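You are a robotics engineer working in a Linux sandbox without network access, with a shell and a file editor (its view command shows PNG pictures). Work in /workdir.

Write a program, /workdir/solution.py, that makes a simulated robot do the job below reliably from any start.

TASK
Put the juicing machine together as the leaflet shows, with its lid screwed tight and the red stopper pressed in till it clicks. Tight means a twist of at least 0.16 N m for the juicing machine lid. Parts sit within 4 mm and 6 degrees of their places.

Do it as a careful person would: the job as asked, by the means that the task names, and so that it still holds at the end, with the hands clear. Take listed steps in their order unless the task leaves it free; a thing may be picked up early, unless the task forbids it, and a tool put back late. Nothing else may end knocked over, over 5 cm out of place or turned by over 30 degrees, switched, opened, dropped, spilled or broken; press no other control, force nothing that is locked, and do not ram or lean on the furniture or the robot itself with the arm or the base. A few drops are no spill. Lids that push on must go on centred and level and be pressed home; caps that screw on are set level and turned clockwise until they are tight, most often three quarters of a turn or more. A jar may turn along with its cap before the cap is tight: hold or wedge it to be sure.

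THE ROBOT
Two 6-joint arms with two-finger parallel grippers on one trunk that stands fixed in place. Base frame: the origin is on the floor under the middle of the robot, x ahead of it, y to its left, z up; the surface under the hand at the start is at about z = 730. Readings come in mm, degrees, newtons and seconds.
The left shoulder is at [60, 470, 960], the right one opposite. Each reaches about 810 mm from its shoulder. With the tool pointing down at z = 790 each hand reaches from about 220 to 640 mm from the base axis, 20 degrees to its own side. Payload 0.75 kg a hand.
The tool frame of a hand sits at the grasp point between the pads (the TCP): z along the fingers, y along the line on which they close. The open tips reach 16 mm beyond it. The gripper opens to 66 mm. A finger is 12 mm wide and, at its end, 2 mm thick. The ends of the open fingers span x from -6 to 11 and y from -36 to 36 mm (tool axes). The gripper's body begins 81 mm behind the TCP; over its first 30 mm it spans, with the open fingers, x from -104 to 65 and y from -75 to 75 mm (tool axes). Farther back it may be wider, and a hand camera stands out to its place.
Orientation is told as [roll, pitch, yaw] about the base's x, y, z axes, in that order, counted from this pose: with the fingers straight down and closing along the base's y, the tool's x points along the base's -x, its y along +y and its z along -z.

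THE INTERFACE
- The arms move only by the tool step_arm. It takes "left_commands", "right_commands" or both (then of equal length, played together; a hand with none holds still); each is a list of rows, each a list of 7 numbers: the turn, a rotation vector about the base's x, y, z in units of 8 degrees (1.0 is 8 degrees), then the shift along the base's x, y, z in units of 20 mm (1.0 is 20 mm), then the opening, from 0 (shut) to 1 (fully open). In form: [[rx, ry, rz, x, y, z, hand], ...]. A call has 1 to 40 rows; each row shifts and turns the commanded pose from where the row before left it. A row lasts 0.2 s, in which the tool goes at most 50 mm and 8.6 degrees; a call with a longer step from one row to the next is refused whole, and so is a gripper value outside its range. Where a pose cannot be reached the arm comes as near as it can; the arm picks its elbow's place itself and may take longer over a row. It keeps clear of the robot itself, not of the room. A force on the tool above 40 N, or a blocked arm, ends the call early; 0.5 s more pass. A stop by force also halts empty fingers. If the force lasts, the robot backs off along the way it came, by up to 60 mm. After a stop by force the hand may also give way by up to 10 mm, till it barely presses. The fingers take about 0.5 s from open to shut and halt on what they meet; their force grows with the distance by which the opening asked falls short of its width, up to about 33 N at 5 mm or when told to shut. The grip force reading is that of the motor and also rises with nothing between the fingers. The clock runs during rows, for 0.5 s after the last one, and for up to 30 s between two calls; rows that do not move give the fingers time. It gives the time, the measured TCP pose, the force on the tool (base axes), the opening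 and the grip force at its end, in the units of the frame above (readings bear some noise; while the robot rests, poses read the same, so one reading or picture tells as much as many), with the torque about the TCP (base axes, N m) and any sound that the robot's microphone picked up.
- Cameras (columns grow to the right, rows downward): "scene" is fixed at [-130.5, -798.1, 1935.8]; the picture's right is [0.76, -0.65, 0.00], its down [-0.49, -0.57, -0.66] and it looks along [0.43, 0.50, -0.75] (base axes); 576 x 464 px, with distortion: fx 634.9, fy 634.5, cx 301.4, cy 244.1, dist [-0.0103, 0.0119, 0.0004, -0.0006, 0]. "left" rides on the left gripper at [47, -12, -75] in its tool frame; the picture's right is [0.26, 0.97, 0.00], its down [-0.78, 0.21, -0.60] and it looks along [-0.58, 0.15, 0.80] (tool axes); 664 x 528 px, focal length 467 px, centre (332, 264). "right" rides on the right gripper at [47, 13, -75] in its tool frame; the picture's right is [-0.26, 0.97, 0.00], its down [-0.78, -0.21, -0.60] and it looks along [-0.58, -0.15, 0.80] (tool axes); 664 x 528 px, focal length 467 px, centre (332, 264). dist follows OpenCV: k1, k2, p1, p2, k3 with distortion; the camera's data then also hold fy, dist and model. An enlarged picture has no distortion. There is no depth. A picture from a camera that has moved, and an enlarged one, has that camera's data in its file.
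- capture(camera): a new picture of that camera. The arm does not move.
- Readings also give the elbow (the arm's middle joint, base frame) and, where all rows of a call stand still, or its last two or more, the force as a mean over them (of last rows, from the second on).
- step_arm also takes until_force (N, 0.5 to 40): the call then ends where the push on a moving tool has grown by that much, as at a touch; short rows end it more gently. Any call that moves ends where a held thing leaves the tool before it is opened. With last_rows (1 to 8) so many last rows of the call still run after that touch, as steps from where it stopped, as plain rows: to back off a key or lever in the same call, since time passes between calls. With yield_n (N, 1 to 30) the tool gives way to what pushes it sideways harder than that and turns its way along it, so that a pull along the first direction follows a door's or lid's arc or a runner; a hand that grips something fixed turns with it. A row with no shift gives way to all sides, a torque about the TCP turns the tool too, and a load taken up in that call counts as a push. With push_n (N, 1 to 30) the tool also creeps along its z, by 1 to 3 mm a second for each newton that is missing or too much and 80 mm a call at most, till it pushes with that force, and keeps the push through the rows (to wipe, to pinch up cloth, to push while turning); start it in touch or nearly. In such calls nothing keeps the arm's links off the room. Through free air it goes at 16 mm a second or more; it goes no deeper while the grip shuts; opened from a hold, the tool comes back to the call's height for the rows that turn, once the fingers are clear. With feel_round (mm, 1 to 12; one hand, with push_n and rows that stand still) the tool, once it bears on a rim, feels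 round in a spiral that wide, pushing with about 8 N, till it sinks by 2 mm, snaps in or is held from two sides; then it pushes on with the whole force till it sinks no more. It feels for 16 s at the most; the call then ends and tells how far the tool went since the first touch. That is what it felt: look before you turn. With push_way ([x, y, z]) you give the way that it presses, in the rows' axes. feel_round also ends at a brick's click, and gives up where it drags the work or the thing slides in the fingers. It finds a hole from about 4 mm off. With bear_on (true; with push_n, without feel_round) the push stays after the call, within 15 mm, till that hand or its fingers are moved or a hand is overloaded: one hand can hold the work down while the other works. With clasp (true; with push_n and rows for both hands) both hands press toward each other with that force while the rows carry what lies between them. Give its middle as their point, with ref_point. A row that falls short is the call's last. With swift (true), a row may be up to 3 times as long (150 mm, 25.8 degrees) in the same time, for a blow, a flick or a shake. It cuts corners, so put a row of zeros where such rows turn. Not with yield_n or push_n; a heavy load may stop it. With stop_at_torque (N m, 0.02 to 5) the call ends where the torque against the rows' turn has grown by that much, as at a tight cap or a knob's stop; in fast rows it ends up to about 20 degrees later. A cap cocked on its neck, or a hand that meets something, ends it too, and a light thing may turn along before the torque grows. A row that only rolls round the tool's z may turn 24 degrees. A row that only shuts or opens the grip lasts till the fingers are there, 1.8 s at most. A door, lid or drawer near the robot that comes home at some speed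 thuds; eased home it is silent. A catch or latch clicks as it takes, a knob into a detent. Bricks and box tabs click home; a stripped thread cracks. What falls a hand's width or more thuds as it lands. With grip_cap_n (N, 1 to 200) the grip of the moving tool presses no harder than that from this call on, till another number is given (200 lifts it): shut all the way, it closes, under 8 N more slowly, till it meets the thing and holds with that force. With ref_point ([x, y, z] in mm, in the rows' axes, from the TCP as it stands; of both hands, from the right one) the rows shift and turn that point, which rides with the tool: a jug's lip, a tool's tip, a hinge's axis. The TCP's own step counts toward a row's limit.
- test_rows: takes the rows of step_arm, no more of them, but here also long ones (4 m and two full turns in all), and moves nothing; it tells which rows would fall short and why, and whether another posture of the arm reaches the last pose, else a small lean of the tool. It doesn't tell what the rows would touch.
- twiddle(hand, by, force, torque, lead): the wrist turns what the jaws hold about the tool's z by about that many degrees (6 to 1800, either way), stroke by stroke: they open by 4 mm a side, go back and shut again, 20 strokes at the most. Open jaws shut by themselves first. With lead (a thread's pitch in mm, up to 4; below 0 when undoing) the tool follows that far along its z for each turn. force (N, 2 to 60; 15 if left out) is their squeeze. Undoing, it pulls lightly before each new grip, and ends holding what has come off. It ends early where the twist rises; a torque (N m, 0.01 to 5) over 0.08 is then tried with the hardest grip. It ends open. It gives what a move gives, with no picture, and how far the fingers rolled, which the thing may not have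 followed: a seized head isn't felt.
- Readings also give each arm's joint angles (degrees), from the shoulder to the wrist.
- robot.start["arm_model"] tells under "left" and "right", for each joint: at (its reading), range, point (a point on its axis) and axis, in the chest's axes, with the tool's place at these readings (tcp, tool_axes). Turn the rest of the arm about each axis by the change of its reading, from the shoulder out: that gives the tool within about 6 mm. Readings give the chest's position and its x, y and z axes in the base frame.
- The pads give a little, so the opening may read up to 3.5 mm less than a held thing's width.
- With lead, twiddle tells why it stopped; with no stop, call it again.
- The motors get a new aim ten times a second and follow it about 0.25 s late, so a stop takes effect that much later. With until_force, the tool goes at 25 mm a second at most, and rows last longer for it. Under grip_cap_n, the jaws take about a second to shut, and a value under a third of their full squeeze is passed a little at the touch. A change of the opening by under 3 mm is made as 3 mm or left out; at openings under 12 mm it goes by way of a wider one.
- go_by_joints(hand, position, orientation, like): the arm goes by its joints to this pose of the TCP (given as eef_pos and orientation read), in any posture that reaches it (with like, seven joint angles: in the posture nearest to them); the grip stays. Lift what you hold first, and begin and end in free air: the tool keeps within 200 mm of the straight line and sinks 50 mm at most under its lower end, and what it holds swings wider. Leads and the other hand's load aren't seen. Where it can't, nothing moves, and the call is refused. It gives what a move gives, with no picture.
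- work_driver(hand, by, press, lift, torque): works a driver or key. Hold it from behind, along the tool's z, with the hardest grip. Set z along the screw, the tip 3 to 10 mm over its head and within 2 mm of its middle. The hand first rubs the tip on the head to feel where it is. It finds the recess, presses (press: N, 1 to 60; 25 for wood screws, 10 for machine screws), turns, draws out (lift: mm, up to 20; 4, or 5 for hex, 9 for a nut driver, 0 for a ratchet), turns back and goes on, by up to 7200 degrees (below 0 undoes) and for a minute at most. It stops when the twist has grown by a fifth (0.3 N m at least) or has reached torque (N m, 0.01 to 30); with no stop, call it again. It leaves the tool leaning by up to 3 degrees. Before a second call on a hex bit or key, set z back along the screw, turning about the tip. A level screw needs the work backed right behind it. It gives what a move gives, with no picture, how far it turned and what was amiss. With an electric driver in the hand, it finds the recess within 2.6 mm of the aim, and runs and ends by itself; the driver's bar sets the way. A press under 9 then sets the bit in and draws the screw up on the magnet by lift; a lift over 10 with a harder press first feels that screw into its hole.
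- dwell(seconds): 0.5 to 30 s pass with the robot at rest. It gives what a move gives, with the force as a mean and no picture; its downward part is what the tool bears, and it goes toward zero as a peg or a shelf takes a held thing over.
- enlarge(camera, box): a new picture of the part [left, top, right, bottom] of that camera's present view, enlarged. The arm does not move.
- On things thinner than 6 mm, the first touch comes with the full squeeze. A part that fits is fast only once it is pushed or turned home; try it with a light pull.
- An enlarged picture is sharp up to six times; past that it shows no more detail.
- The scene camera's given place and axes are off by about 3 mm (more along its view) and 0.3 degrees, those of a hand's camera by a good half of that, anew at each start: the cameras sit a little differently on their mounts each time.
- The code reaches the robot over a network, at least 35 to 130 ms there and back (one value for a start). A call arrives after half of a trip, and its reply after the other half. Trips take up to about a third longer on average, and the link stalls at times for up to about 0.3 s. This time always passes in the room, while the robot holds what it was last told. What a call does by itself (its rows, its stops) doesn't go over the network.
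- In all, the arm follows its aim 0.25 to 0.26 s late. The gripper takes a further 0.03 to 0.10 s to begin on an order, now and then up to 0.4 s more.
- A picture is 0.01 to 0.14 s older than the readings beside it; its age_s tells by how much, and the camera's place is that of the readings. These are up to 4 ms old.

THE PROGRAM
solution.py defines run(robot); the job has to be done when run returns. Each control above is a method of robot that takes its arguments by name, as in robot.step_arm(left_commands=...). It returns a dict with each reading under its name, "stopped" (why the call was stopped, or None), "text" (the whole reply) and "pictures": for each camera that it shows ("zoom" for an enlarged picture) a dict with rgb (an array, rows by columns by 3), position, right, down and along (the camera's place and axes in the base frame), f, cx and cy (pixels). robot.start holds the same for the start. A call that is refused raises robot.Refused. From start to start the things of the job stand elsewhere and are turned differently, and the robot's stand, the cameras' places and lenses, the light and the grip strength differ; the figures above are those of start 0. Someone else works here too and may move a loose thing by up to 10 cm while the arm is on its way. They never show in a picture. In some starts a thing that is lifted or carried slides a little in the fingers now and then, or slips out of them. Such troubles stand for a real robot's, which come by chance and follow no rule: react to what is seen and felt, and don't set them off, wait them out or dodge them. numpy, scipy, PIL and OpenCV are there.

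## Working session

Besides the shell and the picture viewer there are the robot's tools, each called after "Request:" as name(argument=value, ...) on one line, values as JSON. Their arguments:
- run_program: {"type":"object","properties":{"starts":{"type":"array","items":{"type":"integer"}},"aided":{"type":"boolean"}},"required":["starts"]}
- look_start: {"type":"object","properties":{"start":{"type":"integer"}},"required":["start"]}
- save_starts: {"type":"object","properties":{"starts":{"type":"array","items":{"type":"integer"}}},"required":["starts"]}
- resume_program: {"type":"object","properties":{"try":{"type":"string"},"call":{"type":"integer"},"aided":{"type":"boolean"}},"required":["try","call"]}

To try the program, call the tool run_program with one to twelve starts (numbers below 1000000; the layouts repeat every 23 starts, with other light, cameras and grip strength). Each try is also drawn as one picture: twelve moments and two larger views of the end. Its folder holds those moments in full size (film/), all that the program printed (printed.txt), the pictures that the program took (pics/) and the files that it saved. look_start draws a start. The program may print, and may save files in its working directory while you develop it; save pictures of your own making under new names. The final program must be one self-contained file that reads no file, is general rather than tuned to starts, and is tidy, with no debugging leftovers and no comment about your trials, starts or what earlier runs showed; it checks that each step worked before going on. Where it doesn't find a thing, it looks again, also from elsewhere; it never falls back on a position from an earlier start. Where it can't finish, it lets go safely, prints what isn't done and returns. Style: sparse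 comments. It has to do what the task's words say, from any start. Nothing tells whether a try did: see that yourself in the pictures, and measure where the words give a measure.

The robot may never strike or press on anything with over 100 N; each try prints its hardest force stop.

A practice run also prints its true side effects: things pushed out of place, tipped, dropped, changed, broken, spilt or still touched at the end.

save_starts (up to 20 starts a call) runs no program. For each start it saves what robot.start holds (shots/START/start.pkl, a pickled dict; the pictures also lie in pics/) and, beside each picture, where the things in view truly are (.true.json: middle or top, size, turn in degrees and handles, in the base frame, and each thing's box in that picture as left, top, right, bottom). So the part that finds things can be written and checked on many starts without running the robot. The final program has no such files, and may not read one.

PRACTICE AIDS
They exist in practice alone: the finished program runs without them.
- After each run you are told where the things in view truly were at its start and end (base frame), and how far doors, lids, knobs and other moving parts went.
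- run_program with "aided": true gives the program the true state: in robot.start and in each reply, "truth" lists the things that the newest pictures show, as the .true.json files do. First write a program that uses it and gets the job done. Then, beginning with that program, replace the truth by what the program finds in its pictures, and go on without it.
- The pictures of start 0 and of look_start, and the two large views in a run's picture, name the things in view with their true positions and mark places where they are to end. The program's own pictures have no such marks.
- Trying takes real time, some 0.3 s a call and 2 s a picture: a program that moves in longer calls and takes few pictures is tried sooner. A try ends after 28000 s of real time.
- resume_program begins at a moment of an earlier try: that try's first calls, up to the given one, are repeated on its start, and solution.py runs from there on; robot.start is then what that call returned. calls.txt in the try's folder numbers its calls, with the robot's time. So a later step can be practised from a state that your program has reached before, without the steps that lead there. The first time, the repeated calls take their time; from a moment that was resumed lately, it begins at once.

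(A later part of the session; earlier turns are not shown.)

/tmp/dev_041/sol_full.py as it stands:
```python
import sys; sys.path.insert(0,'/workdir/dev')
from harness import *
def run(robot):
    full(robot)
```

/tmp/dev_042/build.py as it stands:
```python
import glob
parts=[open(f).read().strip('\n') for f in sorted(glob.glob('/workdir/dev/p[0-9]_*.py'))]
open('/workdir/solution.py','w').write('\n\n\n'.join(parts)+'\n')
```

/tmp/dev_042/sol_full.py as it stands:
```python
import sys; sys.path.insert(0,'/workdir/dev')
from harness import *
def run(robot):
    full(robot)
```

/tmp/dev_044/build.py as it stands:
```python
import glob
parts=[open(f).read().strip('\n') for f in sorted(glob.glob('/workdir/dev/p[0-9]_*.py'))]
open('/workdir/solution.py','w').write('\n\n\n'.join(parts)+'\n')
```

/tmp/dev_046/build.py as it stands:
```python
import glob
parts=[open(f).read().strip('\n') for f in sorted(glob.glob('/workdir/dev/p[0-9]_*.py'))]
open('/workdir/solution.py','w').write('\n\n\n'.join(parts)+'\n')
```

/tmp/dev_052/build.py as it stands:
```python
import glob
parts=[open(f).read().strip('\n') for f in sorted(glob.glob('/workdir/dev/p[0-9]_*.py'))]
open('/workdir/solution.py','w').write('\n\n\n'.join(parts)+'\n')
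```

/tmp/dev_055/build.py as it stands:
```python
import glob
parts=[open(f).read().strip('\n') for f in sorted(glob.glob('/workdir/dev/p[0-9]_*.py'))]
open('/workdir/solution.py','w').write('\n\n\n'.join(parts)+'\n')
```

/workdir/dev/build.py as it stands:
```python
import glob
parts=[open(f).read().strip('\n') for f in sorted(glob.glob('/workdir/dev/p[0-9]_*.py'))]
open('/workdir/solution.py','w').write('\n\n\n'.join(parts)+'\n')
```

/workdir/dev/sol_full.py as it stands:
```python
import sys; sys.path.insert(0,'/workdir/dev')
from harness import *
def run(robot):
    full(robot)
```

Request:
run_program(starts=[128,129,130,131,132,133,134,135,136,137], aided=false)

```text
start 128: the program ran to its end; ended at 863 s after 778 calls; force stops 0; side effects: none; picture: runs/058_start128/film.png
truly, at the start (base frame, mm): juicing machine base middle [509.0, -58.0, 823.0], turned -87.0 degrees; pulp cup middle [481.0, -497.0, 782.0], turned -88.0 degrees; juice beaker middle [475.0, -297.0, 782.0], turned -88.0 degrees; froth sieve middle [393.0, -399.0, 750.0], turned -88.0 degrees; juicing bowl middle [570.0, 328.0, 777.0], turned -95.0 degrees; shaft seal middle [254.0, -307.0, 740.0], turned 3.0 degrees; wiper cage middle [601.0, -319.0, 766.0], turned -88.0 degrees; strainer basket middle [605.0, -469.0, 772.0], turned -88.0 degrees; juicing auger middle [461.0, 181.0, 775.0], turned -95.0 degrees; feed hopper middle [585.0, 170.0, 757.0], turned -95.0 degrees; food pusher middle [360.0, 210.0, 780.0], turned -95.0 degrees; juicing machine lid middle [405.0, 349.0, 775.0], turned -95.0 degrees; spout stopper middle [495.0, -381.0, 746.0], turned 48.0 degrees; juicing machine fittings tray middle [503.0, -396.0, 734.0], turned -88.0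 degrees; juicing machine parts tray middle [490.0, 269.0, 734.0], turned -95.0 degrees
truly, at the end (base frame, mm): juicing machine base middle [329.0, -41.0, 823.0], turned -93.0 degrees; pulp cup middle [269.0, 36.0, 789.0], turned -149.0 degrees; juice beaker middle [261.0, -109.0, 788.0], turned -180.0 degrees; froth sieve middle [262.0, -109.0, 825.0], turned -28.0 degrees; juicing bowl middle [350.0, -41.0, 912.0], turned -95.0 degrees; feed hopper middle [369.0, -43.0, 1031.0], turned 141.0 degrees; food pusher middle [368.0, -43.0, 1022.0], turned 96.0 degrees; juicing machine lid middle [369.0, -43.0, 985.0], turned -145.0 degrees; spout stopper middle [273.0, -97.0, 898.0], turned -150.0 degrees; juicing machine parts tray middle [490.0, 269.0, 734.0], turned -95.0 degrees
the juicing machine is put together

start 129: the program ran to its end; ended at 913 s after 865 calls; force stops 0; side effects: none; picture: runs/058_start129/film.png
truly, at the start (base frame, mm): juicing machine base middle [522.0, 4.0, 823.0], turned -94.0 degrees; pulp cup middle [419.0, -436.0, 782.0], turned 9.0 degrees; juice beaker middle [470.0, -215.0, 782.0], turned -90.0 degrees; froth sieve middle [385.0, -315.0, 750.0], turned -90.0 degrees; juicing bowl middle [569.0, 380.0, 777.0], turned -90.0 degrees; shaft seal middle [266.0, -210.0, 740.0], turned -93.0 degrees; wiper cage middle [595.0, -240.0, 766.0], turned -90.0 degrees; strainer basket middle [552.0, -430.0, 772.0], turned -90.0 degrees; juicing auger middle [473.0, 225.0, 775.0], turned -90.0 degrees; feed hopper middle [598.0, 225.0, 757.0], turned -90.0 degrees; food pusher middle [378.0, 263.0, 780.0], turned 124.0 degrees; juicing machine lid middle [403.0, 388.0, 775.0], turned -90.0 degrees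; spout stopper middle [340.0, -393.0, 746.0], turned -50.0 degrees
truly, at the end (base frame, mm): juicing machine base middle [324.0, -30.0, 823.0], turned -94.0 degrees; pulp cup middle [265.0, 48.0, 789.0], turned -2.0 degrees; juice beaker middle [254.0, -96.0, 788.0], turned -179.0 degrees; froth sieve middle [255.0, -95.0, 825.0], turned 114.0 degrees; juicing bowl middle [344.0, -30.0, 912.0], turned -96.0 degrees; feed hopper middle [363.0, -33.0, 1031.0], turned -123.0 degrees; food pusher middle [364.0, -34.0, 1022.0], turned -164.0 degrees; juicing machine lid middle [363.0, -33.0, 985.0], turned -6.0 degrees; spout stopper middle [266.0, -85.0, 898.0], turned -109.0 degrees; juicing machine parts tray middle [495.0, 315.0, 734.0], turned -90.0 degrees; juicing machine fittings tray middle [495.0, -315.0, 734.0], turned -90.0 degrees
setback: the seal is not seated
the juicing machine is put together

start 130: the program ran to its end; ended at 960 s after 903 calls; force stops 0; side effects: none; picture: runs/058_start130/film.png
truly, at the start (base frame, mm): juicing machine base middle [535.0, -50.0, 823.0], turned -84.0 degrees; pulp cup middle [520.0, -486.0, 782.0], turned -95.0 degrees; juice beaker middle [538.0, -287.0, 782.0], turned -95.0 degrees; froth sieve middle [417.0, -345.0, 750.0], turned -73.0 degrees; juicing bowl middle [604.0, 330.0, 777.0], turned -90.0 degrees; shaft seal middle [542.0, -370.0, 744.0], turned 82.0 degrees; wiper cage middle [660.0, -323.0, 766.0], turned -95.0 degrees; strainer basket middle [647.0, -472.0, 772.0], turned -95.0 degrees; juicing auger middle [507.0, 175.0, 775.0], turned -90.0 degrees; feed hopper middle [632.0, 175.0, 757.0], turned -90.0 degrees; food pusher middle [404.0, 196.0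, 780.0], turned -90.0 degrees; juicing machine lid middle [438.0, 339.0, 775.0], turned -90.0 degrees; spout stopper middle [259.0, -383.0, 741.0], turned 104.0 degrees; juicing machine fittings tray middle [554.0, -389.0, 734.0], turned -95.0 degrees
truly, at the end (base frame, mm): juicing machine base middle [333.0, -42.0, 823.0], turned -94.0 degrees; pulp cup middle [274.0, 35.0, 789.0], turned 179.0 degrees; juice beaker middle [264.0, -108.0, 788.0], turned -119.0 degrees; froth sieve middle [264.0, -107.0, 825.0], turned -103.0 degrees; juicing bowl middle [354.0, -42.0, 912.0], turned -97.0 degrees; feed hopper middle [373.0, -45.0, 1031.0], turned 163.0 degrees; food pusher middle [372.0, -44.0, 1022.0], turned 104.0 degrees; juicing machine lid middle [372.0, -45.0, 985.0], turned -141.0 degrees; spout stopper middle [275.0, -96.0, 898.0], turned -168.0 degrees; juicing machine parts tray middle [530.0, 265.0, 734.0], turned -90.0 degrees
setback: the cup is not seated
the juicing machine is put together

start 131: the program ran to its end; ended at 1269 s after 1112 calls; force stops 0; side effects: none; picture: runs/058_start131/film.png
truly, at the start (base frame, mm): juicing machine base middle [498.0, 96.0, 823.0], turned -94.0 degrees; pulp cup middle [520.0, -315.0, 782.0], turned -90.0 degrees; juice beaker middle [520.0, -115.0, 782.0], turned -90.0 degrees; froth sieve middle [435.0, -215.0, 750.0], turned -90.0 degrees; juicing bowl middle [615.0, 504.0, 777.0], turned -87.0 degrees; shaft seal middle [323.0, -215.0, 740.0], turned 109.0 degrees; wiper cage middle [645.0, -140.0, 766.0], turned -90.0 degrees; strainer basket middle [645.0, -290.0, 772.0], turned -90.0 degrees; juicing auger middle [528.0, 365.0, 775.0], turned -179.0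 degrees; feed hopper middle [651.0, 350.0, 757.0], turned -87.0 degrees; food pusher middle [422.0, 360.0, 780.0], turned -87.0 degrees; juicing machine lid middle [448.0, 504.0, 775.0], turned -87.0 degrees; spout stopper middle [448.0, -143.0, 746.0], turned -103.0 degrees; juicing machine fittings tray middle [545.0, -215.0, 734.0], turned -90.0 degrees
truly, at the end (base frame, mm): juicing machine base middle [332.0, 53.0, 823.0], turned -92.0 degrees; pulp cup middle [269.0, 128.0, 789.0], turned -146.0 degrees; juice beaker middle [266.0, -15.0, 788.0], turned 114.0 degrees; froth sieve middle [265.0, -15.0, 825.0], turned 67.0 degrees; juicing bowl middle [353.0, 53.0, 912.0], turned -93.0 degrees; feed hopper middle [371.0, 52.0, 1031.0], turned 160.0 degrees; food pusher middle [371.0, 52.0, 1022.0], turned -39.0 degrees; juicing machine lid middle [372.0, 52.0, 985.0], turned -14.0 degrees; spout stopper middle [278.0, -6.0, 898.0], turned -46.0 degrees
setback: the strainer is not where it was
the juicing machine is put together

start 132: the program ran to its end; ended at 877 s after 833 calls; force stops 0; side effects: none; picture: runs/058_start132/film.png
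truly, at the start (base frame, mm): juicing machine base middle [494.0, -60.0, 823.0], turned -93.0 degrees; pulp cup middle [453.0, -485.0, 782.0], turned -110.0 degrees; juice beaker middle [470.0, -265.0, 782.0], turned -90.0 degrees; froth sieve middle [385.0, -365.0, 750.0], turned -90.0 degrees; juicing bowl middle [569.0, 330.0, 777.0], turned -90.0 degrees; shaft seal middle [370.0, -255.0, 744.0], turned -90.0 degrees; wiper cage middle [595.0, -290.0, 766.0], turned -90.0 degrees; strainer basket middle [595.0, -440.0, 772.0], turned -90.0 degrees; juicing auger middle [473.0, 175.0, 775.0], turned -90.0 degrees; feed hopper middle [598.0, 175.0, 757.0], turned -90.0 degrees; food pusher middle [346.0, 198.0, 780.0], turned 91.0 degrees; juicing machine lid middle [403.0, 338.0, 775.0], turned -90.0 degrees; spout stopper middle [313.0, -252.0, 744.0], turned 176.0 degrees; juicing machine fittings tray middle [495.0, -365.0, 734.0], turned -90.0 degrees
truly, at the end (base frame, mm): juicing machine base middle [324.0, -33.0, 823.0], turned -94.0 degrees; pulp cup middle [266.0, 44.0, 789.0], turned 155.0 degrees; juice beaker middle [255.0, -100.0, 788.0], turned 75.0 degrees; froth sieve middle [256.0, -99.0, 825.0], turned 93.0 degrees; juicing bowl middle [345.0, -33.0, 912.0], turned -96.0 degrees; feed hopper middle [364.0, -37.0, 1031.0], turned -124.0 degrees; food pusher middle [363.0, -36.0, 1022.0], turned 117.0 degrees; juicing machine lid middle [364.0, -36.0, 985.0], turned -171.0 degrees; spout stopper middle [267.0, -89.0, 898.0], turned -61.0 degrees; juicing machine parts tray middle [495.0, 265.0, 734.0], turned -90.0 degrees
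the juicing machine is put together

start 133: the program ran to its end; ended at 352 s after 299 calls; force stops 0; side effects: none; picture: runs/058_start133/film.png
truly, at the start (base frame, mm): juicing machine base middle [534.0, 56.0, 823.0], turned -89.0 degrees; pulp cup middle [541.0, -413.0, 782.0], turned -88.0 degrees; juice beaker middle [535.0, -213.0, 782.0], turned -88.0 degrees; froth sieve middle [453.0, -316.0, 750.0], turned -88.0 degrees; juicing bowl middle [608.0, 465.0, 777.0], turned -89.0 degrees; shaft seal middle [290.0, -153.0, 740.0], turned -43.0 degrees; wiper cage middle [661.0, -235.0, 766.0], turned -88.0 degrees; strainer basket middle [665.0, -385.0, 772.0], turned -88.0 degrees; juicing auger middle [514.0, 309.0, 775.0], turned -89.0 degrees; feed hopper middle [639.0, 310.0, 757.0], turned -89.0 degrees; food pusher middle [416.0, 349.0, 780.0], turned -161.0 degrees; juicing machine lid middle [442.0, 471.0, 775.0], turned -89.0 degrees; spout stopper middle [449.0, -392.0, 746.0], turned -129.0 degrees; juicing machine fittings tray middle [563.0, -313.0, 734.0], turned -88.0 degrees
truly, at the end (base frame, mm): juicing machine base middle [322.0, -42.0, 823.0], turned -58.0 degrees; pulp cup middle [230.0, -14.0, 789.0], turned -77.0 degrees; juice beaker middle [535.0, -213.0, 782.0], turned -88.0 degrees; froth sieve middle [453.0, -316.0, 750.0], turned -88.0 degrees; juicing bowl middle [608.0, 465.0, 777.0], turned -89.0 degrees; shaft seal middle [344.0, -346.0, 740.0], turned -8.0 degrees; wiper cage middle [661.0, -235.0, 766.0], turned -88.0 degrees; strainer basket middle [665.0, -385.0, 772.0], turned -88.0 degrees; juicing auger middle [514.0, 309.0, 775.0], turned -89.0 degrees; feed hopper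 middle [639.0, 310.0, 757.0], turned -89.0 degrees; food pusher middle [416.0, 349.0, 780.0], turned -161.0 degrees; juicing machine lid middle [442.0, 471.0, 775.0], turned -89.0 degrees; spout stopper middle [447.0, -390.0, 746.0], turned 141.0 degrees; juicing machine parts tray middle [535.0, 399.0, 734.0], turned -89.0 degrees; juicing machine fittings tray middle [563.0, -313.0, 734.0], turned -88.0 degrees
setback: the seal is not where it was
setback: no way to set the seal down
setback: no way to set the seal down
setback: no way to set the seal down
setback: no way to set the seal down
setback: no way to set the seal down
gave up after 6 attempts
not done: beaker, sieve, bowl, seal, cage, strainer, auger, lid, hopper, pusher, stopper

start 134: the program ran to its end; ended at 985 s after 876 calls; force stops 0; side effects: none; picture: runs/058_start134/film.png
truly, at the start (base frame, mm): juicing machine base middle [451.0, 10.0, 823.0], turned -90.0 degrees; pulp cup middle [484.0, -429.0, 782.0], turned -89.0 degrees; juice beaker middle [479.0, -229.0, 782.0], turned -89.0 degrees; froth sieve middle [396.0, -331.0, 750.0], turned -89.0 degrees; juicing bowl middle [569.0, 380.0, 777.0], turned -90.0 degrees; shaft seal middle [264.0, -312.0, 740.0], turned -36.0 degrees; wiper cage middle [605.0, -251.0, 766.0], turned -89.0 degrees; strainer basket middle [608.0, -401.0, 772.0], turned -89.0 degrees; juicing auger middle [424.0, 253.0, 775.0], turned -101.0 degrees; feed hopper middle [598.0, 225.0, 757.0], turned -90.0 degrees; food pusher middle [247.0, 243.0, 775.0], turned 29.0 degrees; juicing machine lid middle [403.0, 388.0, 775.0], turned -90.0 degrees; spout stopper middle [373.0, -411.0, 746.0], turned -173.0 degrees; juicing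 machine fittings tray middle [506.0, -328.0, 734.0], turned -89.0 degrees; juicing machine parts tray middle [495.0, 315.0, 734.0], turned -90.0 degrees
truly, at the end (base frame, mm): juicing machine base middle [334.0, -42.0, 823.0], turned -92.0 degrees; pulp cup middle [272.0, 30.0, 789.0], turned -155.0 degrees; juice beaker middle [267.0, -111.0, 788.0], turned 76.0 degrees; froth sieve middle [267.0, -110.0, 825.0], turned -99.0 degrees; juicing bowl middle [355.0, -42.0, 912.0], turned -94.0 degrees; feed hopper middle [373.0, -44.0, 1031.0], turned -177.0 degrees; food pusher middle [374.0, -43.0, 1022.0], turned 93.0 degrees; juicing machine lid middle [374.0, -44.0, 985.0], turned -154.0 degrees; spout stopper middle [279.0, -99.0, 898.0], turned -99.0 degrees; juicing machine parts tray middle [495.0, 315.0, 734.0], turned -90.0 degrees
setback: the hopper is not where it was
setback: the stopper is not where it was
the juicing machine is put together

start 135: the program ran to its end; ended at 980 s after 891 calls; force stops 0; side effects: none; picture: runs/058_start135/film.png
truly, at the start (base frame, mm): juicing machine base middle [450.0, -9.0, 823.0], turned -89.0 degrees; pulp cup middle [477.0, -439.0, 782.0], turned -88.0 degrees; juice beaker middle [471.0, -239.0, 782.0], turned -88.0 degrees; froth sieve middle [389.0, -342.0, 750.0], turned -88.0 degrees; juicing bowl middle [564.0, 377.0, 777.0], turned -88.0 degrees; shaft seal middle [265.0, -459.0, 740.0], turned 168.0 degrees; wiper cage middle [596.0, -260.0, 766.0], turned -88.0 degrees; strainer basket middle [601.0, -410.0, 772.0], turned -88.0 degrees; juicing auger middle [473.0, 218.0, 775.0], turned -88.0 degrees; feed hopper middle [598.0, 222.0, 757.0], turned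 -88.0 degrees; food pusher middle [389.0, 216.0, 780.0], turned 0.0 degrees; juicing machine lid middle [398.0, 379.0, 775.0], turned -88.0 degrees; spout stopper middle [360.0, -481.0, 746.0], turned -96.0 degrees; juicing machine fittings tray middle [499.0, -338.0, 734.0], turned -88.0 degrees
truly, at the end (base frame, mm): juicing machine base middle [337.0, -44.0, 823.0], turned -94.0 degrees; pulp cup middle [279.0, 31.0, 789.0], turned 43.0 degrees; juice beaker middle [269.0, -111.0, 788.0], turned 21.0 degrees; froth sieve middle [270.0, -110.0, 825.0], turned 60.0 degrees; juicing bowl middle [358.0, -45.0, 912.0], turned -96.0 degrees; feed hopper middle [376.0, -49.0, 1031.0], turned 150.0 degrees; food pusher middle [377.0, -49.0, 1022.0], turned -122.0 degrees; juicing machine lid middle [377.0, -48.0, 985.0], turned -141.0 degrees; spout stopper middle [280.0, -100.0, 898.0], turned 126.0 degrees; juicing machine parts tray middle [492.0, 309.0, 734.0], turned -88.0 degrees; juicing machine fittings tray middle [499.0, -338.0, 734.0], turned -88.0 degrees
setback: the cage is not where it was
the juicing machine is put together

start 136: the program ran to its end; ended at 933 s after 875 calls; force stops 0; side effects: none; picture: runs/058_start136/film.png
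truly, at the start (base frame, mm): juicing machine base middle [493.0, 0.0, 823.0], turned -93.0 degrees; pulp cup middle [490.0, -418.0, 782.0], turned -89.0 degrees; juice beaker middle [486.0, -218.0, 782.0], turned -89.0 degrees; froth sieve middle [262.0, -196.0, 745.0], turned -132.0 degrees; juicing bowl middle [569.0, 380.0, 777.0], turned -90.0 degrees; shaft seal middle [484.0, -305.0, 744.0], turned 76.0 degrees; wiper cage middle [612.0, -241.0, 766.0], turned -89.0 degrees; strainer basket middle [640.0, -410.0, 772.0], turned -164.0 degrees; juicing auger middle [473.0, 225.0, 775.0], turned -90.0 degrees; feed hopper middle [598.0, 225.0, 757.0], turned -90.0 degrees; food pusher middle [370.0, 245.0, 780.0], turned -90.0 degrees; juicing machine lid middle [403.0, 388.0, 775.0], turned -90.0 degrees; spout stopper middle [415.0, -441.0, 746.0], turned -31.0 degrees; juicing machine fittings tray middle [513.0, -318.0, 734.0], turned -89.0 degrees
truly, at the end (base frame, mm): juicing machine base middle [324.0, -38.0, 823.0], turned -92.0 degrees; pulp cup middle [262.0, 35.0, 789.0], turned 168.0 degrees; juice beaker middle [256.0, -106.0, 788.0], turned -21.0 degrees; froth sieve middle [256.0, -105.0, 825.0], turned -24.0 degrees; juicing bowl middle [344.0, -38.0, 912.0], turned -95.0 degrees; feed hopper middle [362.0, -40.0, 1031.0], turned -123.0 degrees; food pusher middle [362.0, -39.0, 1022.0], turned 118.0 degrees; juicing machine lid middle [363.0, -40.0, 985.0], turned 41.0 degrees; spout stopper middle [268.0, -95.0, 898.0], turned -68.0 degrees; juicing machine parts tray middle [495.0, 315.0, 734.0], turned -90.0 degrees
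setback: the seal is not where it was
the juicing machine is put together

start 137: the program ran to its end; ended at 1061 s after 960 calls; force stops 0; side effects: none; picture: runs/058_start137/film.png
truly, at the start (base frame, mm): juicing machine base middle [557.0, -47.0, 823.0], turned -87.0 degrees; pulp cup middle [509.0, -425.0, 782.0], turned -141.0 degrees; juice beaker middle [520.0, -265.0, 782.0], turned -90.0 degrees; froth sieve middle [252.0, -323.0, 745.0], turned 101.0 degrees; juicing bowl middle [619.0, 330.0, 777.0], turned -90.0 degrees; shaft seal middle [426.0, -293.0, 744.0], turned -39.0 degrees; wiper cage middle [645.0, -290.0, 766.0], turned -90.0 degrees; strainer basket middle [645.0, -440.0, 772.0], turned -90.0 degrees; juicing auger middle [523.0, 175.0, 775.0], turned -90.0 degrees; feed hopper middle [648.0, 175.0, 757.0], turned -90.0 degrees; food pusher middle [431.0, 195.0, 780.0], turned 89.0 degrees; juicing machine lid middle [453.0, 338.0, 775.0], turned -90.0 degrees; spout stopper middle [286.0, -441.0, 741.0], turned -172.0 degrees; juicing machine fittings tray middle [545.0, -365.0, 734.0], turned -90.0 degrees; juicing machine parts tray middle [545.0, 265.0, 734.0], turned -90.0 degrees
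truly, at the end (base frame, mm): juicing machine base middle [335.0, -36.0, 823.0], turned -100.0 degrees; pulp cup middle [285.0, 47.0, 789.0], turned -120.0 degrees; juice beaker middle [259.0, -93.0, 788.0], turned 173.0 degrees; froth sieve middle [258.0, -93.0, 825.0], turned -72.0 degrees; juicing bowl middle [355.0, -38.0, 912.0], turned -101.0 degrees; feed hopper middle [374.0, -42.0, 1031.0], turned -130.0 degrees; food pusher middle [374.0, -42.0, 1022.0], turned 155.0 degrees; juicing machine lid middle [374.0, -42.0, 985.0], turned -135.0 degrees; spout stopper middle [272.0, -85.0, 898.0], turned -81.0 degrees; juicing machine parts tray middle [545.0, 265.0, 734.0], turned -90.0 degrees
the juicing machine is put together
```

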